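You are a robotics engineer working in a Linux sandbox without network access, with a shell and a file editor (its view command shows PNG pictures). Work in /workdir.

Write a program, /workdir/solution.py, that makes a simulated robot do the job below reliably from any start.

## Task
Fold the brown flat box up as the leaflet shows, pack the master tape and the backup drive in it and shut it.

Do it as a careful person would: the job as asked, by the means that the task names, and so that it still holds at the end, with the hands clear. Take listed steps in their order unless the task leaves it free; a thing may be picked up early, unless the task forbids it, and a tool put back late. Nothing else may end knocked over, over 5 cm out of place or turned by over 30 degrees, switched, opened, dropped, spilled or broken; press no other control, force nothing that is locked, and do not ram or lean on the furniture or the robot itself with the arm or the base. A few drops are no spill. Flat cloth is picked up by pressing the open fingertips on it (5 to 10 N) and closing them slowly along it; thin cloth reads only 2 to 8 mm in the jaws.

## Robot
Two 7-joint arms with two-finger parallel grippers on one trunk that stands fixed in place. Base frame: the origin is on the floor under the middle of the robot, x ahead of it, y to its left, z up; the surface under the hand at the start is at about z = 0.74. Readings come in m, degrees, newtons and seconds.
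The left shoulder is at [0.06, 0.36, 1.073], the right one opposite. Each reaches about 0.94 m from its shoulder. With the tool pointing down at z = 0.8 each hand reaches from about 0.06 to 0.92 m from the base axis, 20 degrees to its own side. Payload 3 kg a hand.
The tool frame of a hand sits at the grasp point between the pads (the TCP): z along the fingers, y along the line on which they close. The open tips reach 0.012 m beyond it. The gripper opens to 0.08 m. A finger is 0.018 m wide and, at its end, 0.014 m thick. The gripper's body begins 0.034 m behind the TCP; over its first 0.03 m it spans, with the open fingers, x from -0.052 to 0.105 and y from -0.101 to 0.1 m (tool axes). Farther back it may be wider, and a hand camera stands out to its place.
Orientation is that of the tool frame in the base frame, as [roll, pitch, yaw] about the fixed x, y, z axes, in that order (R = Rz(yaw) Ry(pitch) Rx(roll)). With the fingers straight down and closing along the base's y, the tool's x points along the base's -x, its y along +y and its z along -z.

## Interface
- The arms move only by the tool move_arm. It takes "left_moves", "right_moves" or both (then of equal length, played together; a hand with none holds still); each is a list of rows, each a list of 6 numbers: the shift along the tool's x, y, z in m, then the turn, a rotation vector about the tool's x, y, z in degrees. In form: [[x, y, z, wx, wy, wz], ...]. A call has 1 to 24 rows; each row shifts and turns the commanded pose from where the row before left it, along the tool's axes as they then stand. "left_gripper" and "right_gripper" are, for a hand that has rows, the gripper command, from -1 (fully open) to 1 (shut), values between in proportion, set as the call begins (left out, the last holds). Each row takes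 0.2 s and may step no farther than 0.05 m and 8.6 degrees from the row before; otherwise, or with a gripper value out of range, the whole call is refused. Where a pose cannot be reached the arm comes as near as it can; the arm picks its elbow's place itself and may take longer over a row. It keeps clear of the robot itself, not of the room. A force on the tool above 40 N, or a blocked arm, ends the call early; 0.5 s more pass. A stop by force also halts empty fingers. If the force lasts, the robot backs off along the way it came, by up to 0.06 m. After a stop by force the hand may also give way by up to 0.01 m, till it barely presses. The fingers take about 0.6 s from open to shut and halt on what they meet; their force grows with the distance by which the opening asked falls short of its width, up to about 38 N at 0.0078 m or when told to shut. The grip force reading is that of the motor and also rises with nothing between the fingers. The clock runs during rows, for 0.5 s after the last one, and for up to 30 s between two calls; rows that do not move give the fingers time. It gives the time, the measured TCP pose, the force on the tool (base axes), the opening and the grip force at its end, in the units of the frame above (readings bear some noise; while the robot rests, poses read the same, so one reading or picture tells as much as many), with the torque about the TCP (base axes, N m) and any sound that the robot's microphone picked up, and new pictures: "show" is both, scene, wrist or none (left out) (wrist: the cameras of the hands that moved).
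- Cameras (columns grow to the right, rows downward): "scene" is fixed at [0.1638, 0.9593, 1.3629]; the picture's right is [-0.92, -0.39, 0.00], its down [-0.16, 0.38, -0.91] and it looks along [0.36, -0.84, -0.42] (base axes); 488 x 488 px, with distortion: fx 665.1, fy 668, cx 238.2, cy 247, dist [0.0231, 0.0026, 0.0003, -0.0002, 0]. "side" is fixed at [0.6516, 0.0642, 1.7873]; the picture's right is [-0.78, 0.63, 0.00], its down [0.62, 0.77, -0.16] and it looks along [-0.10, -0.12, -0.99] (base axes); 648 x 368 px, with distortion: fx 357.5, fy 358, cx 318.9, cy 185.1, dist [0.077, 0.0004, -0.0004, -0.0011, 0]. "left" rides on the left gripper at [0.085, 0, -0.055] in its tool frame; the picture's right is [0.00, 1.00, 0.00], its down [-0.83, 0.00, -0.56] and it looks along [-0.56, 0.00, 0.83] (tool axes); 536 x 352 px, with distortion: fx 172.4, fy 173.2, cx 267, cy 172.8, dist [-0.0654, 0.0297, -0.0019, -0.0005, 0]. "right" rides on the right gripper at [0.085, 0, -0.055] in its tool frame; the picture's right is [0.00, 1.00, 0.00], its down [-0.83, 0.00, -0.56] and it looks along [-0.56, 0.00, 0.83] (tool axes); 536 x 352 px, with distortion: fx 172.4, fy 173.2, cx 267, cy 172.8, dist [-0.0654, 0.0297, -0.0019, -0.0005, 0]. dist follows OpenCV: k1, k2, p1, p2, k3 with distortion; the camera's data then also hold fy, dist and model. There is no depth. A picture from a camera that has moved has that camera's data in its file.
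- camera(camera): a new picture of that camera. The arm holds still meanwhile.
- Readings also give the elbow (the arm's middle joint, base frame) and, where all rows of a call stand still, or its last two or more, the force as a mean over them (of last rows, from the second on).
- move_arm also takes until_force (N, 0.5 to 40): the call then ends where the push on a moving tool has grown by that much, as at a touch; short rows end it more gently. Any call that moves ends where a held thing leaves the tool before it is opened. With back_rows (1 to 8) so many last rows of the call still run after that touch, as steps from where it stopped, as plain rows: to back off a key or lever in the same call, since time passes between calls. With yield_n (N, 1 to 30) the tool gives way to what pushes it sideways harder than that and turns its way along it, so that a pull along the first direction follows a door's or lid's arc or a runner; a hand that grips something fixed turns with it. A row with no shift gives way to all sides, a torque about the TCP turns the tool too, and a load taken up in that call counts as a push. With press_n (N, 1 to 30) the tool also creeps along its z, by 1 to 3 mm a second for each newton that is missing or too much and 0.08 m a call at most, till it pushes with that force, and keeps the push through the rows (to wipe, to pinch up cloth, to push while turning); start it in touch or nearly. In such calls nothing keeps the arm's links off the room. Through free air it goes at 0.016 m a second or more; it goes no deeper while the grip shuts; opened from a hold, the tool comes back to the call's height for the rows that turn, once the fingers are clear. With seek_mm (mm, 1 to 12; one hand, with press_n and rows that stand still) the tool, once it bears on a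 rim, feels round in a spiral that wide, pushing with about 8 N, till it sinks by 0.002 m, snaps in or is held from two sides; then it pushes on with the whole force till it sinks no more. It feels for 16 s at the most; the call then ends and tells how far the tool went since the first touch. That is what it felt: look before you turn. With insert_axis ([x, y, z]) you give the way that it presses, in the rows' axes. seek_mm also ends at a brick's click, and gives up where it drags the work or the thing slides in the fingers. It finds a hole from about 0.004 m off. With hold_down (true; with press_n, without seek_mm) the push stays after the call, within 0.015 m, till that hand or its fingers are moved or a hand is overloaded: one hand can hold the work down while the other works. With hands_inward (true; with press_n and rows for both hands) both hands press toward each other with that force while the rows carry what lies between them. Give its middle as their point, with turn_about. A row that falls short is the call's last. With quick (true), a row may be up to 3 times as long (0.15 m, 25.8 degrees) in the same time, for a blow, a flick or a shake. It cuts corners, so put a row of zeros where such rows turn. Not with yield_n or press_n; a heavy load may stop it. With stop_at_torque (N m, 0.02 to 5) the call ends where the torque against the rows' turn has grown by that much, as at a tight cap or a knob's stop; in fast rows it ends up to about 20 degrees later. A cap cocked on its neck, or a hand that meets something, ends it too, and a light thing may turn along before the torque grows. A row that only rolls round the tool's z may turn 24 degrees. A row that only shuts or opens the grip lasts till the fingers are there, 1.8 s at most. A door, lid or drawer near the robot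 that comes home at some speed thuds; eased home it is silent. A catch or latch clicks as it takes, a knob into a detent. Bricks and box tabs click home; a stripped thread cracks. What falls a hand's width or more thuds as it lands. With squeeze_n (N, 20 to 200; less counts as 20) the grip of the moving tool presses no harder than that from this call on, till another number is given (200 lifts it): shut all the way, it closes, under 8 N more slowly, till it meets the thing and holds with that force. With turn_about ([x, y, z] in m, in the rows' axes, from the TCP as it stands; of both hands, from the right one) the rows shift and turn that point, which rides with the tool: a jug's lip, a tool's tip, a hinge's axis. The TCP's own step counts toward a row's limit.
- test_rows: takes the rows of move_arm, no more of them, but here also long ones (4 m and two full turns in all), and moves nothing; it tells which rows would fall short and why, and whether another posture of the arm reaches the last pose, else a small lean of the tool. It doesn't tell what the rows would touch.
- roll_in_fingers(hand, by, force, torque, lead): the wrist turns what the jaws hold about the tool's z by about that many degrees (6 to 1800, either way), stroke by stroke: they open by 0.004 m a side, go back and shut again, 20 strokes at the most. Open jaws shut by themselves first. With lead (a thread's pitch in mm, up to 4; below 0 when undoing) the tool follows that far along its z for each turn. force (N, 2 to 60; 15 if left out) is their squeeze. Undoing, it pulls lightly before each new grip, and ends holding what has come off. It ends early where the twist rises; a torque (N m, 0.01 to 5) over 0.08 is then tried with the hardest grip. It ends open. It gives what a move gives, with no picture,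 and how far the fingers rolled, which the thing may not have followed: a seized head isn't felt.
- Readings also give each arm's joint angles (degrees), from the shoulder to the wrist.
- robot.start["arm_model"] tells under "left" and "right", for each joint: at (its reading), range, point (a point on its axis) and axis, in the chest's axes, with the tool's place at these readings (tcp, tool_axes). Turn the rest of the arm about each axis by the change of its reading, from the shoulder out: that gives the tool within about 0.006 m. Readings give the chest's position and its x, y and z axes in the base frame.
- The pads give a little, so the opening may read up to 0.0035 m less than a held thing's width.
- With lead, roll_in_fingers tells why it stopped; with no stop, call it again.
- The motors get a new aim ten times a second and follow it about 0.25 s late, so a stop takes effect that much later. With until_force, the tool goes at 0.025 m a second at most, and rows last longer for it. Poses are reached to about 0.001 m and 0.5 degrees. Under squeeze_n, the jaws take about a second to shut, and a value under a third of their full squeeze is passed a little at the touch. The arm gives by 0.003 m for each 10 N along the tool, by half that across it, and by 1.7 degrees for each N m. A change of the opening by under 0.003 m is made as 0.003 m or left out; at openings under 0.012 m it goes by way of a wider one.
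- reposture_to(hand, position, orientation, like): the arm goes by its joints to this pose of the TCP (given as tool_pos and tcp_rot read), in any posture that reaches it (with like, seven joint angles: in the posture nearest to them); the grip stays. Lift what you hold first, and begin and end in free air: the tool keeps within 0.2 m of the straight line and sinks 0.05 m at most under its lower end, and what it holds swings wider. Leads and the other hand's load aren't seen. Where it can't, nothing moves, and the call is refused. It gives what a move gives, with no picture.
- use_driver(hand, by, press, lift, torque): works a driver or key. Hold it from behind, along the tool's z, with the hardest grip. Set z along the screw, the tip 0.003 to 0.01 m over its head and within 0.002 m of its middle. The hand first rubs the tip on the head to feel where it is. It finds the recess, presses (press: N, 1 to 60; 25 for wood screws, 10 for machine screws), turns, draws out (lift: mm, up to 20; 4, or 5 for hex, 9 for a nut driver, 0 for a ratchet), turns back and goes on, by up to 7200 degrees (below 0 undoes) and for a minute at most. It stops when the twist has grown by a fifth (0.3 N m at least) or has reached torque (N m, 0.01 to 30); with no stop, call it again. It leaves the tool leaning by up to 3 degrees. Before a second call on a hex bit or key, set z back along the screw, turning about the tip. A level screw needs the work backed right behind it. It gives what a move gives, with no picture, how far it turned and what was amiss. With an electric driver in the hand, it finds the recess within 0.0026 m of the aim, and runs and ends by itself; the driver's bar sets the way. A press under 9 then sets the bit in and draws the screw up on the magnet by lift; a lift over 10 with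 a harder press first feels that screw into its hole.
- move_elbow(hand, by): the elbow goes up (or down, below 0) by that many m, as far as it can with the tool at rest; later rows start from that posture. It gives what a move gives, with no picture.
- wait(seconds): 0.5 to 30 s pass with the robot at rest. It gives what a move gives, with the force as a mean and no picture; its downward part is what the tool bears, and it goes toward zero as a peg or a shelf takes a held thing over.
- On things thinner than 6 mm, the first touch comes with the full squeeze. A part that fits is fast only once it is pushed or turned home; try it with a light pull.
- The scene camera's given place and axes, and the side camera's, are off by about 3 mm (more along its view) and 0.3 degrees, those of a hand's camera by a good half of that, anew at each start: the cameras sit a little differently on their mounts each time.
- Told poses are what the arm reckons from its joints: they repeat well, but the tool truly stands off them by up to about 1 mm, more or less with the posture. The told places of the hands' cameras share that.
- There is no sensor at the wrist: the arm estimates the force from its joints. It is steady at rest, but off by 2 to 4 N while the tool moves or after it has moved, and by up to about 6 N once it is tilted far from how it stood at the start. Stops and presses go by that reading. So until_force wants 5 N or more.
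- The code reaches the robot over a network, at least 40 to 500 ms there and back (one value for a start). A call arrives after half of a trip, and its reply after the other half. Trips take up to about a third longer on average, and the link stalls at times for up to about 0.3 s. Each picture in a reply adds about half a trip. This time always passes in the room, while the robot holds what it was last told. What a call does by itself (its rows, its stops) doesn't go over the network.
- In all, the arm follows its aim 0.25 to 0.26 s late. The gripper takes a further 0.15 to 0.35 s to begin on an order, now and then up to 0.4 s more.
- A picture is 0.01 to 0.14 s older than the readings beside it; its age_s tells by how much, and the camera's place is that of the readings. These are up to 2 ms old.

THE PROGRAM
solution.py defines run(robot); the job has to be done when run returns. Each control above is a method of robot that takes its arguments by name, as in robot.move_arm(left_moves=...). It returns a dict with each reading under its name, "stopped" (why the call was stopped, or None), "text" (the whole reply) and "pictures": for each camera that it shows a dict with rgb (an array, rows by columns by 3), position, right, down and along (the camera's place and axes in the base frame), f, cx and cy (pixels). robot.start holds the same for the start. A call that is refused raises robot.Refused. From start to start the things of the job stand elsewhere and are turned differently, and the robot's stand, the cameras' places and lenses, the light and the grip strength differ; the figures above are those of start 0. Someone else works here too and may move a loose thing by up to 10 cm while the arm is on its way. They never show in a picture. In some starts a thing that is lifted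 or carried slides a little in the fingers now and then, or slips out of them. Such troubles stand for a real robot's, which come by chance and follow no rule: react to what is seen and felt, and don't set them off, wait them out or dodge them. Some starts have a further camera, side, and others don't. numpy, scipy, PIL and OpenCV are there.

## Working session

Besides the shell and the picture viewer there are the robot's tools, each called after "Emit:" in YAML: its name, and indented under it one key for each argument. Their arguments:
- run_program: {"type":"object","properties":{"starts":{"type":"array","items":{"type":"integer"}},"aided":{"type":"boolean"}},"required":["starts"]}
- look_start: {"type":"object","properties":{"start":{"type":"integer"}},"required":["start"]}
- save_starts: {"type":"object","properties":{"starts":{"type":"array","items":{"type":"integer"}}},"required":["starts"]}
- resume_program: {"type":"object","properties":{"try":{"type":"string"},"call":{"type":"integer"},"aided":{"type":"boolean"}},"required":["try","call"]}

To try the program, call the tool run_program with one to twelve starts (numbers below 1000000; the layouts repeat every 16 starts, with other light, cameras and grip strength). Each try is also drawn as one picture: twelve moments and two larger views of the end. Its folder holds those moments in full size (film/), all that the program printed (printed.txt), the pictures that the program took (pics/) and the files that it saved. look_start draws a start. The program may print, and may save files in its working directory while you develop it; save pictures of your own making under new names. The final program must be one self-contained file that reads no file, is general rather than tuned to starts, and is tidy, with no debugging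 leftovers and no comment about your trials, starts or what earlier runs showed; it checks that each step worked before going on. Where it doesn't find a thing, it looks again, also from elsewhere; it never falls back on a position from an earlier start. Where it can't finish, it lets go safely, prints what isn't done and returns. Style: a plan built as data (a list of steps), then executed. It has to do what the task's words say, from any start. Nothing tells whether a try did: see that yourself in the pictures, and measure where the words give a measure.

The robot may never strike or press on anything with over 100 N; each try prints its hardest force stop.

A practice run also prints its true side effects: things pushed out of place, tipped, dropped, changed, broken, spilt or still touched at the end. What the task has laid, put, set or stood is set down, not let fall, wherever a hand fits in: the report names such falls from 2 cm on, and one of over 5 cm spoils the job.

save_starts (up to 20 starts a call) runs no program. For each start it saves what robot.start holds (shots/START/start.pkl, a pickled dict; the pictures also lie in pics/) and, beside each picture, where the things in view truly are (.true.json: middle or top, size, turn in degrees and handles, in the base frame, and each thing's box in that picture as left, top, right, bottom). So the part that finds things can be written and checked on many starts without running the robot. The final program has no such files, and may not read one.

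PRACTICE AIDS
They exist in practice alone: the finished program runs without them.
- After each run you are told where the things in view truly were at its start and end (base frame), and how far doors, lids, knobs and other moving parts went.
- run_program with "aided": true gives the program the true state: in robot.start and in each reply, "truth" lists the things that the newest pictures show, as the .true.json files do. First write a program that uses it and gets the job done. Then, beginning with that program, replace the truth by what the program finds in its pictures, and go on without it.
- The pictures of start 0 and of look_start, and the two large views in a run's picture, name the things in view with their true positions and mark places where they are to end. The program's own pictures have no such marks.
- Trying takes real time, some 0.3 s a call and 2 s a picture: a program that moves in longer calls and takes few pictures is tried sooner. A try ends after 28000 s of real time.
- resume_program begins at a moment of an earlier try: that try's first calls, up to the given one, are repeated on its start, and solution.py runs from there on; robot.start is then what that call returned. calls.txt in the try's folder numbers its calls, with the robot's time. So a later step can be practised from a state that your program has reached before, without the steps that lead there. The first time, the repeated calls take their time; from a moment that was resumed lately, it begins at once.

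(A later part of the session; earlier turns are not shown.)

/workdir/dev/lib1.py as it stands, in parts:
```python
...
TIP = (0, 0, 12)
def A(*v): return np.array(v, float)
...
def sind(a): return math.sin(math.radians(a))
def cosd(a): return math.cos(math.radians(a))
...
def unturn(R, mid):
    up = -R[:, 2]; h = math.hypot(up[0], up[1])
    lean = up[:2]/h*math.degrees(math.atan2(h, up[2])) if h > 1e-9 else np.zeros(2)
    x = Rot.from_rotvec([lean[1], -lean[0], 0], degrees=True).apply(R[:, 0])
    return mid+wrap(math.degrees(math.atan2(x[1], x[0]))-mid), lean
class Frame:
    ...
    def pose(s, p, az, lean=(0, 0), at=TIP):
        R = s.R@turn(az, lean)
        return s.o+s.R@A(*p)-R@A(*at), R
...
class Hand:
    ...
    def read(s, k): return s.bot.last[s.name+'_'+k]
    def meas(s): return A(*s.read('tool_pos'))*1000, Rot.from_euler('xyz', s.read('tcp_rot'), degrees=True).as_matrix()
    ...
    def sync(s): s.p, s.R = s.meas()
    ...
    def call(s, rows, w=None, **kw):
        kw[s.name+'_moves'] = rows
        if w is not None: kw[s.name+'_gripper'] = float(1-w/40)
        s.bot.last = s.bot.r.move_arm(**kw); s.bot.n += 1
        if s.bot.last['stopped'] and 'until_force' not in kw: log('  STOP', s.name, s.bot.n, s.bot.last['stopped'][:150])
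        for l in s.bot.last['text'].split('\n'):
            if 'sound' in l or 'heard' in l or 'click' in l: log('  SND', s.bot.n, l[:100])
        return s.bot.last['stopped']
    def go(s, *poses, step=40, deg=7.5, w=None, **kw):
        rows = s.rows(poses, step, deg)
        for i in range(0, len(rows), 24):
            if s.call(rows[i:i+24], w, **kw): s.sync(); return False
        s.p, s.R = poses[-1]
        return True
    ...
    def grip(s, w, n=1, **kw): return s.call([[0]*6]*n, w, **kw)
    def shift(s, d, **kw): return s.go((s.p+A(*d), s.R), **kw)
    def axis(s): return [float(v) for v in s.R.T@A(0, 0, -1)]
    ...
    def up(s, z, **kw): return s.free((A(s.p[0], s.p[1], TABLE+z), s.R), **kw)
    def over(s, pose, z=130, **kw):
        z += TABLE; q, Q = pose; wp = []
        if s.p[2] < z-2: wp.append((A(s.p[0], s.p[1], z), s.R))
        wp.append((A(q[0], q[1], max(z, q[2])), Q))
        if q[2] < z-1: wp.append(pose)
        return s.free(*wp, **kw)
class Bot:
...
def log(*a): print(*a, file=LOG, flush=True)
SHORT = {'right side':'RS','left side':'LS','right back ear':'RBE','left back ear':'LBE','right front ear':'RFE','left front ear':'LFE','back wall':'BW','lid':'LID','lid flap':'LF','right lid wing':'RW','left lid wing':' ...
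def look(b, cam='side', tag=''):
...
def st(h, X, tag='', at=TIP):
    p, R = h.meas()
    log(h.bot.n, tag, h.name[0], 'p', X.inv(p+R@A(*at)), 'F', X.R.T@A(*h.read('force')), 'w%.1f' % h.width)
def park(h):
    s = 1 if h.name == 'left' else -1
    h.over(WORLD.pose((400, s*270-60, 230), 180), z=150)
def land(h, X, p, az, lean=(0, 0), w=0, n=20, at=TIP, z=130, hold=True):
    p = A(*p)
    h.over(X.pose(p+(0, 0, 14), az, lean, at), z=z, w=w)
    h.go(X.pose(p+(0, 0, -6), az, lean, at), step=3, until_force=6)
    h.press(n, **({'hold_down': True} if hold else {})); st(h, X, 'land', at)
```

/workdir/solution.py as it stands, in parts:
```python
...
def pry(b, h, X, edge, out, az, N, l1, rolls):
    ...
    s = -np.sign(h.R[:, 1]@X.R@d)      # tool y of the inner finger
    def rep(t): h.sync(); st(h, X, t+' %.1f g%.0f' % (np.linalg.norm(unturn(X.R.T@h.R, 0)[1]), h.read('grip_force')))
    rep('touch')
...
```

Emit:
resume_program:
  try: "018_start0"
  call: 9
  aided: true

```text
start 0: the program ran to its end; ended at 86 s after 56 calls; force stops 2, the hardest at 40 N; side effects: none; picture: runs/022_start0/film.png
truly, at the start (base frame, m): brown flat box middle [0.578, -0.058, 0.741], turned -84.0 degrees; master tape middle [0.588, 0.163, 0.748], turned -59.0 degrees; brown flat box inside top [0.58, -0.058, 0.743], turned -84.0 degrees; backup drive middle [0.759, 0.183, 0.749], turned 74.0 degrees; brown strip knob middle [0.618, 0.326, 0.749], turned -80.0 degrees; orange fader cap middle [0.618, 0.378, 0.748], turned -105.0 degrees; yellow key cap middle [0.678, 0.326, 0.747], turned -78.0 degrees; purple strip knob middle [0.558, 0.378, 0.749], turned -110.0 degrees; white strip knob middle [0.678, 0.378, 0.749], turned -65.0 degrees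; red key cap middle [0.618, 0.43, 0.747], turned -78.0 degrees; brown strip knob middle [0.558, 0.43, 0.749], turned -125.0 degrees; green strip knob middle [0.678, 0.43, 0.749], turned -45.0 degrees; brown flat box right side middle [0.59, -0.166, 0.741], turned to 0.0 degrees (shut 90.0, open 0.0); brown flat box right back ear middle [0.687, -0.154, 0.741], turned to 0.0 degrees (shut 90.0, open 0.0); brown flat box right front ear middle [0.49, -0.177, 0.741], turned to -0.0 degrees (shut 90.0, open 0.0); brown flat box back wall middle [0.676, -0.047, 0.741], turned to -0.0 degrees (shut 90.0, open 0.0)
truly, at the end (base frame, m): brown flat box middle [0.539, -0.049, 0.742], turned -88.0 degrees; master tape middle [0.588, 0.163, 0.748], turned -59.0 degrees; brown flat box inside top [0.541, -0.049, 0.743], turned -88.0 degrees; backup drive middle [0.759, 0.183, 0.749], turned 74.0 degrees; brown flat box lid flap middle [0.818, -0.039, 0.747], turned to 18.7 degrees (shut 90.0, open 0.0); brown flat box lid middle [0.73, -0.042, 0.742], turned to 0.0 degrees (shut 90.0, open 0.0); brown flat box right lid wing middle [0.737, -0.139, 0.748], turned to 25.1 degrees (shut 90.0, open 0.0); brown flat box left lid wing middle [0.729, 0.056, 0.744], turned to 8.9 degrees (shut 90.0, open 0.0); brown flat box back wall middle [0.637, -0.046, 0.742], turned to -0.0 degrees (shut 90.0, open 0.0); brown flat box right back ear middle [0.641, -0.152, 0.749], turned to 0.2 degrees (shut 90.0, open 0.0); brown flat box left back ear middle [0.632, 0.062, 0.742], turned to 0.3 degrees (shut 90.0, open 0.0); brown flat box left front ear middle [0.435, 0.055, 0.742], turned to 0.0 degrees (shut 90.0, open 0.0); brown flat box right side middle [0.543, -0.156, 0.749], turned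 to 19.9 degrees (shut 90.0, open 0.0); brown flat box left side middle [0.535, 0.059, 0.742], turned to 0.5 degrees (shut 90.0, open 0.0); purple strip knob middle [0.558, 0.378, 0.749], turned -110.0 degrees; brown strip knob middle [0.618, 0.326, 0.749], turned -80.0 degrees
truly, parts that move: brown flat box right side turns from 90 (shut) to 0 (open) degrees: 0 at the start, 0 to 48.9 on the way, 19.9 at the end; brown flat box right back ear turns from 90 (shut) to 0 (open) degrees: 0 at the start, 0 to 0.2 on the way, 0.2 at the end; brown flat box right front ear turns from 90 (shut) to 0 (open) degrees: -0 at the start, -0 to -0 on the way, 0 at the end; brown flat box back wall turns from 90 (shut) to 0 (open) degrees: -0 at the start, -0.2 to 0.2 on the way, -0 at the end; brown flat box left side turns from 90 (shut) to 0 (open) degrees: 0.3 at the start, 0.1 to 0.5 on the way, 0.5 at the end; brown flat box left back ear turns from 90 (shut) to 0 (open) degrees: 0.3 at the start, 0.3 to 0.3 on the way, 0.3 at the end; brown flat box front wall turns from 90 (shut) to 0 (open) degrees: 0.1 at the start, 0 to 0.2 on the way, 0 at the end; brown flat box lid turns from 90 (shut) to 0 (open) degrees: -0 at the start, -0.1 to 0.2 on the way, 0 at the end
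```

```bash
cd /workdir; cat $(ls -d runs/* | tail -1)/log.txt
```

```text
LOOK 1  box 510 -46 y-88 t0
-- (129.5, 0) 22 0.8 ((2, 10, 4), (0, 16, 5))
4 touch 2.5 g0 r p [92.9  0.3  2.8] F [ 1.4 -1.   1.6] w80.1
5 seat 2.5 g0 r p [89.   0.3  2.7] F [ 1.4  0.7 -1.5] w74.9
6 press 1.7 g0 r p [87.8  1.1  1.7] F [ 3.3 -7.3 20.5] w74.9
7 roll 7.2 g18 r p [87.4  1.7  8.1] F [ 3.7 -5.9 20.2] w72.4
8 roll 23.5 g16 r p [81.1  2.2 19.8] F [-0.7 -5.9 32.8] w64.8
LOOK 13  box 510 -48 y-88 t0 RS=20
-- (-129.5, 0) 22 0.8 ((3, 26, 9),)
15 touch 2.6 g0 r p [-93.4   0.2   2.6] F [ 0.8 -0.4  0.8] w79.4
16 seat 2.6 g0 r p [-89.5   0.8   2.6] F [ 0.3 -1.2 -0.1] w74.5
17 press 1.6 g2 r p [-90.7   1.    1.7] F [ 2.5 -4.1 22.1] w75.2
  STOP right 18 stopped in row 3 (right hand): the force on the tool passed its limit at 40 N (the readings are from after the stop); the commanded pose is now the me
18 roll 1.6 g0 r p [-91.1   1.4   2.3] F [0.9 1.5 0.1] w70.0
LOOK 22  box 512 -53 y-87 t0 RS=20
-- (116, 180) 22 0.8 ((2, 6, 3), (0, 8, 3), (0, 10, 4))
24 touch 2.2 g0 r p [ 80.3 180.6   2.2] F [ 0.   0.8 -0.4] w78.0
25 seat 2.3 g0 r p [ 75.8 180.6   2.4] F [ 0.9 -0.  -1. ] w75.2
26 press 1.7 g0 r p [ 75.3 181.9   1.5] F [ 6.5 -8.  22.1] w74.9
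27 roll 3.6 g18 r p [ 74.5 182.8   5.4] F [ 3.7 -3.9 22.2] w73.1
28 roll 11.5 g18 r p [ 72.8 182.9  10.9] F [ 3.  -9.4 26.8] w70.7
29 roll 22.2 g15 r p [ 68.2 182.9  18.6] F [ 2.2 -7.6 30.4] w60.9
LOOK 34  box 511 -53 y-87 t0 RW=25 RS=20
-- (-116, 180) 25 0.5 ((2, 10, 4), (0, 16, 5))
36 touch 2.2 g0 r p [-80.4 180.4   2.2] F [-0.4  0.5  0.7] w80.1
37 seat 2.2 g0 r p [-76.5 180.7   2.5] F [ 0.7 -0.7 -0.2] w74.9
38 press 1.6 g2 r p [-77.7 181.8   1.6] F [  5.4 -10.3  25.5] w75.6
39 roll 8.0 g17 r p [-76.6 182.7   8.3] F [ 2.6 -7.  24.2] w71.7
  STOP right 40 stopped in row 5 (right hand): the force on the tool passed its limit at 40 N (the readings are from after the stop); the commanded pose is now the me
40 roll 16.1 g0 r p [-72.6 184.   15. ] F [ 1.2 -2.8  6.5] w60.5
LOOK 45  box 514 -52 y-88 t0 LW=9 RW=25 RS=20
-- (0, 296.5) 25 0.5 ((2, 10, 4), (0, 16, 5))
47 touch 2.2 g0 r p [ -0.8 261.4   2.4] F [-0.5  1.3  0. ] w79.4
48 seat 2.3 g0 r p [ -0.6 256.7   2.3] F [0.1 0.1 0.6] w75.6
49 press 1.6 g3 r p [ -1.1 258.2   1.8] F [ 2.4 -3.9 24.8] w76.3
50 roll 8.2 g17 r p [ -1.2 257.9   8.6] F [ 3.8 -4.6 23.5] w71.1
51 roll 25.5 g0 r p [ -3.1 253.4  11. ] F [-1.4 -5.6 12.8] w16.4
LOOK 56  box 539 -49 y-88 t0 LF=19 RW=25 LW=9 RS=20
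```

```bash
cd /workdir; cat > dev/s1.py <<'E'
def vec(az): return A(cosd(az), sind(az), 0)
def ang(b, k):
    for t in b.truth:
        if SHORT.get(t['name'][15:]) == k: return t['now']
def pry(b, h, X, edge, out, az, N=20, l0=2.4):
    d = vec(out)
    p = A(*edge, 1.5)-d*36
    h.over(X.pose(p+(0, 0, 10), az, d[:2]*l0), z=110, w=80)
    h.go(X.pose(p-(0, 0, 8), az, d[:2]*l0), step=3, until_force=5)
    s = -np.sign(h.R[:, 1]@X.R@d)      # tool y of the inner finger
    def rep(t): h.sync(); st(h, X, t+' %.1f g%.0f' % (np.linalg.norm(unturn(X.R.T@h.R, 0)[1]), h.read('grip_force')))
    h.call([[0, s*.002, 0, 0, 0, 0]]*2, 75, squeeze_n=20)
    h.call([[0, 0, 0, s*1.7, 0, 0]]+[[0]*6]*5, press_n=N, insert_axis=h.axis())
    for k, a, n in ((2, 8, 4), (0, 8, 3), (0, 8, 3)):
        stop = h.call([[0, 0, 0, s*.1, 0, 0]]*k+[[0, 0, 0, s*a/n, 0, 0]]*n, 0, turn_about=[0, s*(h.width/2000+.004), .012], squeeze_n=20, press_n=N, insert_axis=h.axis())
        rep('roll')
        if stop or h.read('grip_force') < 3: break
    j = -s*h.R[:, 1]; w = h.width
    h.shift(j*4+A(0, 0, 3), w=min(80, w+8))
    h.shift(j*(80-h.width)/2+X.R@d*8+A(0, 0, 14), w=80)
    h.up(110)
def pry_until(b, h, k, edge, out, az, **kw):
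    for i in range(4):
        X = look(b, h.name, k); a = ang(b, k)
        if a > 14: return X
        pry(b, h, X, edge, out, az, **kw)
def hold(g, X, s, x=-15, y=0, lean=11, w=50):
    land(g, X, (s*x, y, 3), 90+s*90, (-s*lean, 0), w=w, n=20)
C = (-9, 0, 12)
def overfold(b, h, X, s):
    az = 90-s*90; ln = (s*23, 0)
    h.over(X.pose((s*137, 0, 9), az, ln, C), w=0)
    h.go(*[X.pose((s*x, 0, z), az, ln, C) for x, z in ((122, 9), (100, 21), (88, 28), (70, 28))], step=6); st(h, X, 'push', C)
    h.go(X.pose((s*62, 0, 23), az, ln, C), step=4); st(h, X, 'push', C)
    look(b, h.name)
    h.go(X.pose((s*80, 0, 40), az, ln, C), X.pose((s*105, 0, 60), az, ln, C), step=10)
def ear(b, h, X, s, f):
    az = 90-s*90; ln = (s*17, 0)
    h.over(X.pose((s*114, f*105, 22), az, ln), w=0, z=75)
    for pts in (((92, 106), (74, 100), (62, 84)), ((60, 64), (68, 46)), ((81, 42),)):
        h.go(*[X.pose((s*x, f*y, 24), az, ln) for x, y in pts], step=7); st(h, X, 'ear')
    look(b, h.name)
    h.go(X.pose((s*70, f*42, 30), az, ln), X.pose((s*75, f*45, 70), az, ln), step=12)
def run(robot):
    b = Bot(robot); L, R = b.L, b.R
    park(L)
    X = look(b); R.over(X.pose((90, 0, 120), -90))
    X = pry_until(b, R, 'RS', (129.5, 0), 0, -90); park(R)
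    L.over(X.pose((-90, 0, 120), -90))
    X = pry_until(b, L, 'LS', (-129.5, 0), 180, -90); log('== pried', b.n)
    L.over(X.pose((-200, 0, 130), 180))
    hold(R, X, -1); overfold(b, L, X, -1); L.over(X.pose((-200, 0, 130), 180)); R.up(100); R.over(X.pose((200, 0, 130), 0)); X = look(b); log('== LS', b.n)
    hold(L, X, 1); overfold(b, R, X, 1); X = look(b, 'right'); log('== RS', b.n)
    ear(b, R, X, 1, -1); look(b, 'right'); ear(b, R, X, 1, 1); look(b, 'right')
    R.over(X.pose((200, 0, 130), 0)); L.up(100); L.over(X.pose((-200, 0, 130), 180)); X = look(b); log('== R ears', b.n)
E
cd dev; cat lib1.py s1.py > ../solution.py
```

```text
(no output)
```

Emit:
resume_program:
  try: "018_start0"
  call: 9
  aided: true

```text
start 0: the program ran to its end; ended at 127 s after 83 calls; force stops 2, the hardest at 40 N; side effects: none; picture: runs/023_start0/film.png
truly, at the start (base frame, m): brown flat box middle [0.578, -0.058, 0.741], turned -84.0 degrees; master tape middle [0.588, 0.163, 0.748], turned -59.0 degrees; brown flat box inside top [0.58, -0.058, 0.743], turned -84.0 degrees; backup drive middle [0.759, 0.183, 0.749], turned 74.0 degrees; brown strip knob middle [0.618, 0.326, 0.749], turned -80.0 degrees; orange fader cap middle [0.618, 0.378, 0.748], turned -105.0 degrees; yellow key cap middle [0.678, 0.326, 0.747], turned -78.0 degrees; purple strip knob middle [0.558, 0.378, 0.749], turned -110.0 degrees; white strip knob middle [0.678, 0.378, 0.749], turned -65.0 degrees; red key cap middle [0.618, 0.43, 0.747], turned -78.0 degrees; brown strip knob middle [0.558, 0.43, 0.749], turned -125.0 degrees; green strip knob middle [0.678, 0.43, 0.749], turned -45.0 degrees; brown flat box right side middle [0.59, -0.166, 0.741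], turned to 0.0 degrees (shut 90.0, open 0.0); brown flat box right back ear middle [0.687, -0.154, 0.741], turned to 0.0 degrees (shut 90.0, open 0.0); brown flat box right front ear middle [0.49, -0.177, 0.741], turned to -0.0 degrees (shut 90.0, open 0.0); brown flat box back wall middle [0.676, -0.047, 0.741], turned to -0.0 degrees (shut 90.0, open 0.0)
truly, at the end (base frame, m): brown flat box middle [0.54, -0.004, 0.742], turned -84.0 degrees; master tape middle [0.588, 0.163, 0.748], turned -59.0 degrees; brown flat box inside top [0.542, -0.004, 0.743], turned -84.0 degrees; backup drive middle [0.761, 0.192, 0.749], turned 78.0 degrees; brown flat box left side middle [0.53, 0.09, 0.762], turned to 68.0 degrees (shut 90.0, open 0.0); brown flat box left front ear middle [0.43, 0.079, 0.761], turned to -1.2 degrees (shut 90.0, open 0.0); brown flat box left back ear middle [0.627, 0.101, 0.761], turned to -1.2 degrees (shut 90.0, open 0.0); brown flat box right side middle [0.551, -0.098, 0.762], turned to 68.3 degrees (shut 90.0, open 0.0); brown flat box right front ear middle [0.459, -0.089, 0.769], turned to 49.5 degrees (shut 90.0, open 0.0); brown flat box front wall middle [0.443, -0.015, 0.742], turned to 0.3 degrees (shut 90.0, open 0.0); brown flat box right back ear middle [0.648, -0.088, 0.761], turned to -0.9 degrees (shut 90.0, open 0.0); brown flat box wall top middle [0.418, -0.018, 0.742], turned to -0.0 degrees (shut 90.0, open 0.0); brown flat box back wall middle [0.638, 0.007, 0.741], turned to -0.0 degrees (shut 90.0, open 0.0); brown strip knob middle [0.618, 0.326, 0.749], turned -80.0 degrees; brown flat box inner wall middle [0.394, -0.021, 0.742], turned to -0.0 degrees (shut 90.0, open 0.0); brown flat box left lid wing middle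 [0.722, 0.115, 0.742], turned to 0.0 degrees (shut 90.0, open 0.0)
truly, parts that move: brown flat box right side turns from 90 (shut) to 0 (open) degrees: 0 at the start, 0 to 134.7 on the way, 68.3 at the end; brown flat box right back ear turns from 90 (shut) to 0 (open) degrees: 0 at the start, -0.9 to 0.4 on the way, -0.9 at the end; brown flat box right front ear turns from 90 (shut) to 0 (open) degrees: -0 at the start, -0.9 to 96 on the way, 49.5 at the end; brown flat box back wall turns from 90 (shut) to 0 (open) degrees: -0 at the start, -0 to 0.4 on the way, -0 at the end; brown flat box left side turns from 90 (shut) to 0 (open) degrees: 0.3 at the start, 0 to 134.8 on the way, 68 at the end; brown flat box left back ear turns from 90 (shut) to 0 (open) degrees: 0.3 at the start, -1.2 to 0.5 on the way, -1.2 at the end; brown flat box front wall turns from 90 (shut) to 0 (open) degrees: 0.1 at the start, 0 to 0.4 on the way, 0.3 at the end; brown flat box lid turns from 90 (shut) to 0 (open) degrees: -0 at the start, -0.5 to -0 on the way, 0 at the end
```

```bash
cd /workdir; cat $(ls -d runs/* | tail -1)/log.txt
```

```text
LOOK 2  box 510 -46 y-88 t0
LOOK 4 RS box 510 -46 y-88 t0
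  STOP right 8 stopped in row 3 (right hand): the force on the tool passed its limit at 40 N (the readings are from after the stop); the commanded pose is now the me
9 roll 6.8 g0 r p [87.4  2.2  7.8] F [ 2.5 -1.  -0.1] w40.6
LOOK 13 RS box 511 -44 y-88 t0 RS=1
18 roll 6.1 g17 r p [89.   2.   7.1] F [ 6.7 -1.4 18.9] w70.7
19 roll 13.9 g18 r p [87.2  2.2 12.9] F [ 5.8 -3.3 22.6] w67.9
20 roll 22.6 g15 r p [86.   2.3 18.9] F [ 8.6 -1.7 27.4] w59.2
LOOK 25 RS box 512 -42 y-87 t0 RS=19
LOOK 28 LS box 512 -42 y-87 t0 RS=19
33 roll 5.8 g18 l p [-88.7   2.1   6.8] F [-7.  -3.3 17.6] w70.7
34 roll 13.6 g19 l p [-86.6   2.4  12.4] F [-7.  -4.6 26.1] w68.6
35 roll 22.5 g16 l p [-85.1   2.5  19. ] F [-5.6 -3.4 26.9] w59.8
LOOK 40 LS box 512 -46 y-87 t0 LS=18 RS=19
== pried 40
44 land r p [13.2 -0.4  4.4] F [ 1.8 -4.1 19.5] w49.3
46 push l p [-73.    0.4  26.8] F [-8.4  0.3 -1.1] w0.0
47 push l p [-65.6   0.1  22.9] F [-9.1  0.5  1.4] w0.0
LOOK 48  box 513 -48 y-88 t0 LS=135 RS=19 LFE=-1 LBE=-1
LOOK 54  box 513 -48 y-87 t0 RS=19 LS=68 LFE=-1 LBE=-1
== LS 54
57 land l p [-14.9   0.5   4.2] F [-5.7 -4.8 19.4] w50.4
60 push r p [73.3  0.3 28.1] F [ 4.8 -1.3 -2.4] w0.0
61 push r p [66.2  0.4 23.5] F [ 7.7 -1.   1.8] w0.0
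LOOK 62  box 514 -48 y-87 t0 RS=135 LS=68 RBE=-1 RFE=-1 LBE=-1 LFE=-1
LOOK 64  box 514 -48 y-87 t0 RS=68 LS=68 RBE=-1 RFE=-1 LBE=-1 LFE=-1
== RS 64
66 ear r p [ 64.6 -86.6  24.8] F [  7.4 -10.    2.4] w0.0
  STOP right 67 stopped in row 4 (left hand): the force on the tool passed its limit at 40 N (the readings are from after the stop); the commanded pose is now the mea
67 ear r p [ 62.2 -70.8  25.8] F [ 0.5  0.3 -0.1] w0.0
68 ear r p [ 81.3 -41.8  24.3] F [ 1.  -2.2  0.4] w0.0
LOOK 69  box 546 -38 y-76 t0 RFE=96 LS=68 RS=69 LFE=-1 LBE=-1 RBE=-1
LOOK 71  box 552 -34 y-77 t0 RFE=50 LS=68 LFE=-1 RS=64 LBE=-1 RBE=-1
73 ear r p [62.3 84.  23.5] F [ 0.2  0.7 -1.9] w0.0
74 ear r p [69.  46.2 23.7] F [-0.6  0.9 -0.1] w0.0
75 ear r p [81.9 42.3 24. ] F [ 0.2 -1.6  0.2] w0.0
LOOK 76  box 540 -4 y-84 t0 RS=68 RFE=50 RBE=-1 LS=68 LFE=-1 LBE=-1
LOOK 78  box 540 -4 y-84 t0 RS=68 RFE=50 RBE=-1 LS=68 LFE=-1 LBE=-1
LOOK 83  box 540 -4 y-84 t0 LS=68 LFE=-1 LBE=-1 RS=68 RFE=50 RBE=-1
== R ears 83
```

```bash
cd /workdir; python3 - <<'E'
import re
s=open('dev/lib1.py').read()
i=s.index('def land(')
s=s[:i]+'''def bear(h, n):
    for i in range(4):
        f = h.read('force')[2]
        if abs(n-f) < 2.5: return True
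        if not h.shift((0, 0, -max(-5, min(5, (n-f)/3.8))), step=1.5): return False
def land(h, X, p, az, lean=(0, 0), w=0, n=20, at=TIP, z=130):
    p = A(*p)
    h.over(X.pose(p+(0, 0, 10), az, lean, at), z=z, w=w)
    h.go(X.pose(p+(0, 0, -6), az, lean, at), step=3, until_force=6)
    bear(h, n); st(h, X, 'land', at)
'''
open('dev/lib1.py','w').write(s)
s=open('dev/s1.py').read()
a=s.index('def pry('); b=s.index('def pry_until')
s=s[:a]+'''def pry(b, h, X, edge, out, az, N=21, l0=2.4):
    d = vec(out)
    p = A(*edge, 1.5)-d*36
    h.over(X.pose(p+(0, 0, 10), az, d[:2]*l0), z=110, w=80)
    h.go(X.pose(p-(0, 0, 8), az, d[:2]*l0), step=3, until_force=5)
    s = -np.sign(h.R[:, 1]@X.R@d)      # tool y of the inner finger
    def rep(t): st(h, X, t+' %.1f g%.0f' % (np.linalg.norm(unturn(X.R.T@h.meas()[1], 0)[1]), h.read('grip_force')))
    def rolled(a, dz, r):
        c = A(0, s*r, 12); Q = h.R@Rot.from_euler('x', s*a, degrees=True).as_matrix()
        return h.p+h.R@c-Q@c+A(0, 0, dz), Q
    h.shift(-X.R@d*4, step=2, w=75, squeeze_n=20)
    h.go(rolled(1.7, -4, 0), step=1.5); bear(h, N); rep('press')
    for k in range(3):
        dz = max(-2, min(2, (h.read('force')[2]-N)/4))
        ok = h.go(*([(h.p, h.R)] if k == 0 else []), rolled(8, dz, h.width/2+11), deg=2.7, w=0, squeeze_n=20)
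        rep('roll')
        if not ok or h.read('grip_force') < 3: break
    j = -s*h.R[:, 1]; w = h.width
    h.shift(j*4+A(0, 0, 3), w=min(80, w+8))
    h.shift(j*(80-h.width)/2+X.R@d*8+A(0, 0, 14), w=80)
    h.up(110)
'''+s[b:]
a=s.index('def hold('); b=s.index('C = (')
s=s[:a]+'''def hold(g, X, s): land(g, X, (-s*26, 0, 3), 90+s*90, (-s*3, 0), w=80, n=23)
'''+s[b:]
a=s.index('def ear(')
s=s[:a]+'''def ear(b, h, X, s, f):
    az = -90; k = 1 if f < 0 else .9
    def B(x, r, w, z=22): return X.pose((s*(x+7.25+w/2), f*(73+r*k), z), az)
    h.over(B(114, 45, 52), w=52, z=75)
    for pts in (((98, 45), (72, 38)), ((55, 13), (52, -2)), ((57, -18), (63, -30))):
        h.go(*[B(x, r, 52) for x, r in pts], step=7); st(h, X, 'ear')
    h.go(B(65, -37, 30), step=5, w=30); st(h, X, 'ear')
    h.go(B(78, -37, 0), w=0, squeeze_n=20); h.grip(0); st(h, X, 'pinch')
    look(b, h.name)
    h.grip(24); h.up(80)
def run(robot):
    b = Bot(robot); L, R = b.L, b.R
    park(L)
    X = look(b); R.over(X.pose((90, 0, 120), -90))
    X = pry_until(b, R, 'RS', (129.5, 0), 0, -90); park(R)
    L.over(X.pose((-90, 0, 120), -90))
    X = pry_until(b, L, 'LS', (-129.5, 0), 180, -90); log('== pried', b.n)
    L.over(X.pose((-200, 0, 130), 180))
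    hold(R, X, -1); overfold(b, L, X, -1); L.over(X.pose((-200, 0, 130), 180)); R.up(100); R.over(X.pose((200, 0, 130), 0)); X = look(b); log('== LS', b.n)
    hold(L, X, 1); overfold(b, R, X, 1); R.over(X.pose((200, -100, 130), -90)); L.up(100); X = look(b, 'right'); log('== RS', b.n)
    land(L, X, (-25, 45, 3), 90, w=80, n=23)
    ear(b, R, X, 1, -1); X = look(b, 'right'); log('== RFE', b.n)
    land(L, X, (-30, 190, 3), 90, (0, 5), w=80, n=23)
    ear(b, R, X, 1, 1); look(b, 'right')
    R.over(X.pose((200, 0, 130), -90)); L.up(100); L.over(X.pose((-200, 0, 130), 180)); X = look(b); log('== R ears', b.n)
'''
open('dev/s1.py','w').write(s)
E
cd dev; cat lib1.py s1.py > ../solution.py
```

```text
(no output)
```

Emit:
resume_program:
  try: "018_start0"
  call: 9
  aided: true

```text
start 0: the program crashed; ended at 89 s after 52 calls; force stops 4, the hardest at 40 N; side effects: none; picture: runs/024_start0/film.png
truly, at the start (base frame, m): brown flat box middle [0.578, -0.058, 0.741], turned -84.0 degrees; master tape middle [0.588, 0.163, 0.748], turned -59.0 degrees; brown flat box inside top [0.58, -0.058, 0.743], turned -84.0 degrees; backup drive middle [0.759, 0.183, 0.749], turned 74.0 degrees; brown strip knob middle [0.618, 0.326, 0.749], turned -80.0 degrees; orange fader cap middle [0.618, 0.378, 0.748], turned -105.0 degrees; yellow key cap middle [0.678, 0.326, 0.747], turned -78.0 degrees; purple strip knob middle [0.558, 0.378, 0.749], turned -110.0 degrees; white strip knob middle [0.678, 0.378, 0.749], turned -65.0 degrees; red key cap middle [0.618, 0.43, 0.747], turned -78.0 degrees; brown strip knob middle [0.558, 0.43, 0.749], turned -125.0 degrees; green strip knob middle [0.678, 0.43, 0.749], turned -45.0 degrees;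 brown flat box right side middle [0.59, -0.166, 0.741], turned to 0.0 degrees (shut 90.0, open 0.0); brown flat box right back ear middle [0.687, -0.154, 0.741], turned to 0.0 degrees (shut 90.0, open 0.0); brown flat box right front ear middle [0.49, -0.177, 0.741], turned to -0.0 degrees (shut 90.0, open 0.0); brown flat box back wall middle [0.676, -0.047, 0.741], turned to -0.0 degrees (shut 90.0, open 0.0)
truly, at the end (base frame, m): brown flat box middle [0.517, 0.011, 0.741], turned -89.0 degrees; master tape middle [0.589, 0.19, 0.748], turned -62.0 degrees; brown flat box inside top [0.519, 0.011, 0.743], turned -89.0 degrees; backup drive middle [0.759, 0.183, 0.749], turned 74.0 degrees; brown flat box left front ear middle [0.416, 0.117, 0.742], turned to 0.2 degrees (shut 90.0, open 0.0); brown flat box left side middle [0.516, 0.119, 0.742], turned to 0.4 degrees (shut 90.0, open 0.0); brown flat box wall top middle [0.394, 0.009, 0.742], turned to -0.0 degrees (shut 90.0, open 0.0); brown flat box front wall middle [0.419, 0.009, 0.742], turned to 0.2 degrees (shut 90.0, open 0.0); brown flat box inner wall middle [0.37, 0.008, 0.742], turned to -0.0 degrees (shut 90.0, open 0.0); purple strip knob middle [0.558, 0.378, 0.749], turned -110.0 degrees; brown flat box right front ear middle [0.419, -0.098, 0.745], turned to 0.0 degrees (shut 90.0, open 0.0); brown flat box left back ear middle [0.613, 0.12, 0.742], turned to 0.4 degrees (shut 90.0, open 0.0); brown strip knob middle [0.618, 0.326, 0.749], turned -80.0 degrees; brown flat box right side middle [0.519, -0.097, 0.745], turned to 9.5 degrees (shut 90.0, open 0.0); brown strip knob middle [0.558, 0.43, 0.749], turned -125.0 degrees; orange fader cap middle [0.618, 0.378, 0.748], turned -105.0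 degrees
truly, parts that move: brown flat box right side turns from 90 (shut) to 0 (open) degrees: 0 at the start, 0 to 21 on the way, 9.5 at the end; brown flat box right back ear turns from 90 (shut) to 0 (open) degrees: 0 at the start, 0 to 0.2 on the way, 0.2 at the end; brown flat box right front ear turns from 90 (shut) to 0 (open) degrees: -0 at the start, -0 to -0 on the way, 0 at the end; brown flat box back wall turns from 90 (shut) to 0 (open) degrees: -0 at the start, -0 to 0.1 on the way, 0 at the end; brown flat box left side turns from 90 (shut) to 0 (open) degrees: 0.3 at the start, 0.3 to 0.4 on the way, 0.4 at the end; brown flat box left back ear turns from 90 (shut) to 0 (open) degrees: 0.3 at the start, 0.3 to 0.4 on the way, 0.4 at the end; brown flat box front wall turns from 90 (shut) to 0 (open) degrees: 0.1 at the start, 0 to 0.2 on the way, 0.2 at the end; brown flat box lid turns from 90 (shut) to 0 (open) degrees: -0 at the start, -0.1 to -0 on the way, -0 at the end
Traceback (most recent call last):
  File "solution.py", line 164, in run
    L.over(X.pose((-90, 0, 120), -90))
           ^^^^^^
AttributeError: 'NoneType' object has no attribute 'pose'
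```

```bash
cd /workdir; cat $(ls -d runs/* | tail -1)/log.txt
```

```text
LOOK 2  box 510 -46 y-88 t0
LOOK 4 RS box 510 -46 y-88 t0
10 press 1.7 g0 r p [88.4  1.2  1.8] F [ 4.2 -5.3 19.4] w74.9
11 roll 5.9 g17 r p [88.8  2.5  7. ] F [ 8.2 -0.8 17.5] w66.5
  STOP right 12 stopped in row 3 (right hand): the force on the tool passed its limit at 40 N (the readings are from after the stop); the commanded pose is now the me
12 roll 13.6 g0 r p [87.7  4.  14.5] F [1.  1.8 3.8] w69.3
LOOK 17 RS box 512 -24 y-89 t0 RS=8
23 press 1.5 g0 r p [89.   0.2  1.6] F [ 6.1 -3.  19.5] w74.5
  STOP right 24 stopped in row 1 (right hand): the force on the tool passed its limit at 40 N (the readings are from after the stop); the commanded pose is now the me
24 roll 1.6 g0 r p [88.3  0.7  2.4] F [1.3 0.5 0.8] w66.5
LOOK 28 RS box 513 -17 y-89 t0 RS=9
34 press 1.6 g0 r p [90.2  1.4  1.9] F [ 5.4 -5.  19.3] w74.9
35 roll 6.7 g17 r p [90.4  3.4  6.7] F [ 9.  -2.2 19.5] w51.1
  STOP right 36 stopped in row 1 (right hand): the force on the tool passed its limit at 40 N (the readings are from after the stop); the commanded pose is now the me
36 roll 6.2 g0 r p [89.1  3.3  7.6] F [ 1.4 -0.   1. ] w49.3
LOOK 40 RS box 516 0 y-89 t0 RS=9
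46 press 1.6 g0 r p [89.8  1.4  1.7] F [ 5.2 -4.7 18.6] w74.5
  STOP right 47 stopped in row 4 (right hand): the force on the tool passed its limit at 40 N (the readings are from after the stop); the commanded pose is now the me
47 roll 6.1 g0 r p [89.7  4.1  7.8] F [-1.   0.5  0.1] w55.6
```

```bash
cd /workdir; ls; ls runs; cat dev/lib1.py
```

```text
dev
pics
runs
shots
solution.py
start0
tmp
002_start10
003_start0
004_start0
005_start0
006_start0
007_start0
008_start0
009_start0
010_start0
011_start0
012_start0
013_start0
014_start0
015_start0
016_start7
017_start0
018_start0
019_start0
020_start0
021_start0
022_start0
023_start0
024_start0
import numpy as np, cv2, math, pickle
from scipy.spatial.transform import Rotation as Rot
np.set_printoptions(precision=1, suppress=True, linewidth=200)
TABLE = 740.0
TIP = (0, 0, 12)
def A(*v): return np.array(v, float)
def Rz(a): return Rot.from_euler('z', a, degrees=True).as_matrix()
def sind(a): return math.sin(math.radians(a))
def cosd(a): return math.cos(math.radians(a))
def wrap(a): return (a+180) % 360-180
def turn(az, lean=(0, 0)):
    """tool axes: camera towards azimuth az, the wrist leaning by lean = (deg towards +x, deg towards +y)"""
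    return Rot.from_rotvec([-lean[1], lean[0], 0], degrees=True).as_matrix()@Rz(az)@np.diag([1., -1, -1])
def unturn(R, mid):
    up = -R[:, 2]; h = math.hypot(up[0], up[1])
    lean = up[:2]/h*math.degrees(math.atan2(h, up[2])) if h > 1e-9 else np.zeros(2)
    x = Rot.from_rotvec([lean[1], -lean[0], 0], degrees=True).apply(R[:, 0])
    return mid+wrap(math.degrees(math.atan2(x[1], x[0]))-mid), lean
class Frame:
    def __init__(s, x, y, yaw): s.o = A(x, y, TABLE); s.yaw = yaw; s.R = Rz(yaw)
    def pose(s, p, az, lean=(0, 0), at=TIP):
        R = s.R@turn(az, lean)
        return s.o+s.R@A(*p)-R@A(*at), R
    def inv(s, p): return s.R.T@(A(*p)-s.o)
WORLD = Frame(0, 0, 0)
class Hand:
    def __init__(s, bot, name, mid): s.bot = bot; s.name = name; s.mid = mid; s.sync()
    def read(s, k): return s.bot.last[s.name+'_'+k]
    def meas(s): return A(*s.read('tool_pos'))*1000, Rot.from_euler('xyz', s.read('tcp_rot'), degrees=True).as_matrix()
    @property
    def width(s): return s.read('grip_width')*1000
    def sync(s): s.p, s.R = s.meas()
    def rows(s, poses, step, deg):
        p, R = s.p, s.R; out = []
        for q, Q in poses:
            a0, l0 = unturn(R, s.mid); a1, l1 = unturn(Q, s.mid); p0 = p
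            n = max(1, math.ceil(max(np.linalg.norm(q-p)/step, math.hypot(a1-a0, np.linalg.norm(l1-l0))/deg)-1e-6))
            for i in range(1, n+1):
                u = i/n; p1 = p0+(q-p0)*u; R1 = turn(a0+(a1-a0)*u, l0+(l1-l0)*u)
                out.append([float(v) for v in np.r_[R.T@(p1-p)/1000, Rot.from_matrix(R.T@R1).as_rotvec(degrees=True)]]); p, R = p1, R1
        return out
    def call(s, rows, w=None, **kw):
        kw[s.name+'_moves'] = rows
        if w is not None: kw[s.name+'_gripper'] = float(1-w/40)
        s.bot.last = s.bot.r.move_arm(**kw); s.bot.n += 1
        if s.bot.last['stopped'] and 'until_force' not in kw: log('  STOP', s.name, s.bot.n, s.bot.last['stopped'][:150])
        for l in s.bot.last['text'].split('\n'):
            if 'sound' in l or 'heard' in l or 'click' in l: log('  SND', s.bot.n, l[:100])
        return s.bot.last['stopped']
    def go(s, *poses, step=40, deg=7.5, w=None, **kw):
        rows = s.rows(poses, step, deg)
        for i in range(0, len(rows), 24):
            if s.call(rows[i:i+24], w, **kw): s.sync(); return False
        s.p, s.R = poses[-1]
        return True
    def free(s, *poses, **kw):
        ok = s.go(*poses, **kw); p, R = s.meas()
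        e = np.linalg.norm(p-s.p); er = np.degrees(Rot.from_matrix(R.T@s.R).magnitude())
        if e > 1.5 or er > 1:
            s.sync(); ok = s.go(poses[-1]); p, R = s.meas(); e2 = np.linalg.norm(p-poses[-1][0])
            if e2 > 1.5: log('  OFF', s.name, s.bot.n, round(e, 1), round(er, 1), round(e2, 1)); s.sync()
        return ok
    def grip(s, w, n=1, **kw): return s.call([[0]*6]*n, w, **kw)
    def shift(s, d, **kw): return s.go((s.p+A(*d), s.R), **kw)
    def axis(s): return [float(v) for v in s.R.T@A(0, 0, -1)]
    def press(s, n, rows=5, w=None, **kw):
        r = s.call([[0]*6]*rows, w, press_n=n, insert_axis=s.axis(), **kw); s.sync(); return r
    def up(s, z, **kw): return s.free((A(s.p[0], s.p[1], TABLE+z), s.R), **kw)
    def over(s, pose, z=130, **kw):
        z += TABLE; q, Q = pose; wp = []
        if s.p[2] < z-2: wp.append((A(s.p[0], s.p[1], z), s.R))
        wp.append((A(q[0], q[1], max(z, q[2])), Q))
        if q[2] < z-1: wp.append(pose)
        return s.free(*wp, **kw)
class Bot:
    def __init__(s, robot):
        s.r = robot; s.last = robot.start; s.n = 0
        s.L = Hand(s, 'left', 90); s.R = Hand(s, 'right', 270)
    def cam(s, c):
        r = s.r.camera(camera=c); s.n += 1; s.truth = r.get('truth', []); return r['pictures'][c]
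LOG = open('log.txt', 'w')
def log(*a): print(*a, file=LOG, flush=True)
SHORT = {'right side':'RS','left side':'LS','right back ear':'RBE','left back ear':'LBE','right front ear':'RFE','left front ear':'LFE','back wall':'BW','lid':'LID','lid flap':'LF','right lid wing':'RW','left lid wing':'LW','front wall':'FW','wall top':'WT','inner wall':'IW'}
def look(b, cam='side', tag=''):
    b.cam(cam); o = []; X = None
    for t in b.truth:
        n = t['name']
        if n == 'brown flat box':
            X = Frame(t['centre'][0]*1000, t['centre'][1]*1000, t['yaw']); o.append('box %d %d y%g t%g' % (*X.o[:2], X.yaw, t['tilt']))
        elif n[15:] in SHORT and abs(t['now']) > .5: o.append('%s=%.0f' % (SHORT[n[15:]], t['now']))
    ax = [t['pivot'] for t in b.truth if 'pivot' in t]
    log('LOOK', b.n, tag, *o)
    return X
def st(h, X, tag='', at=TIP):
    p, R = h.meas()
    log(h.bot.n, tag, h.name[0], 'p', X.inv(p+R@A(*at)), 'F', X.R.T@A(*h.read('force')), 'w%.1f' % h.width)
def park(h):
    s = 1 if h.name == 'left' else -1
    h.over(WORLD.pose((400, s*270-60, 230), 180), z=150)
def bear(h, n):
    for i in range(4):
        f = h.read('force')[2]
        if abs(n-f) < 2.5: return True
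        if not h.shift((0, 0, -max(-5, min(5, (n-f)/3.8))), step=1.5): return False
def land(h, X, p, az, lean=(0, 0), w=0, n=20, at=TIP, z=130):
    p = A(*p)
    h.over(X.pose(p+(0, 0, 10), az, lean, at), z=z, w=w)
    h.go(X.pose(p+(0, 0, -6), az, lean, at), step=3, until_force=6)
    bear(h, n); st(h, X, 'land', at)
```

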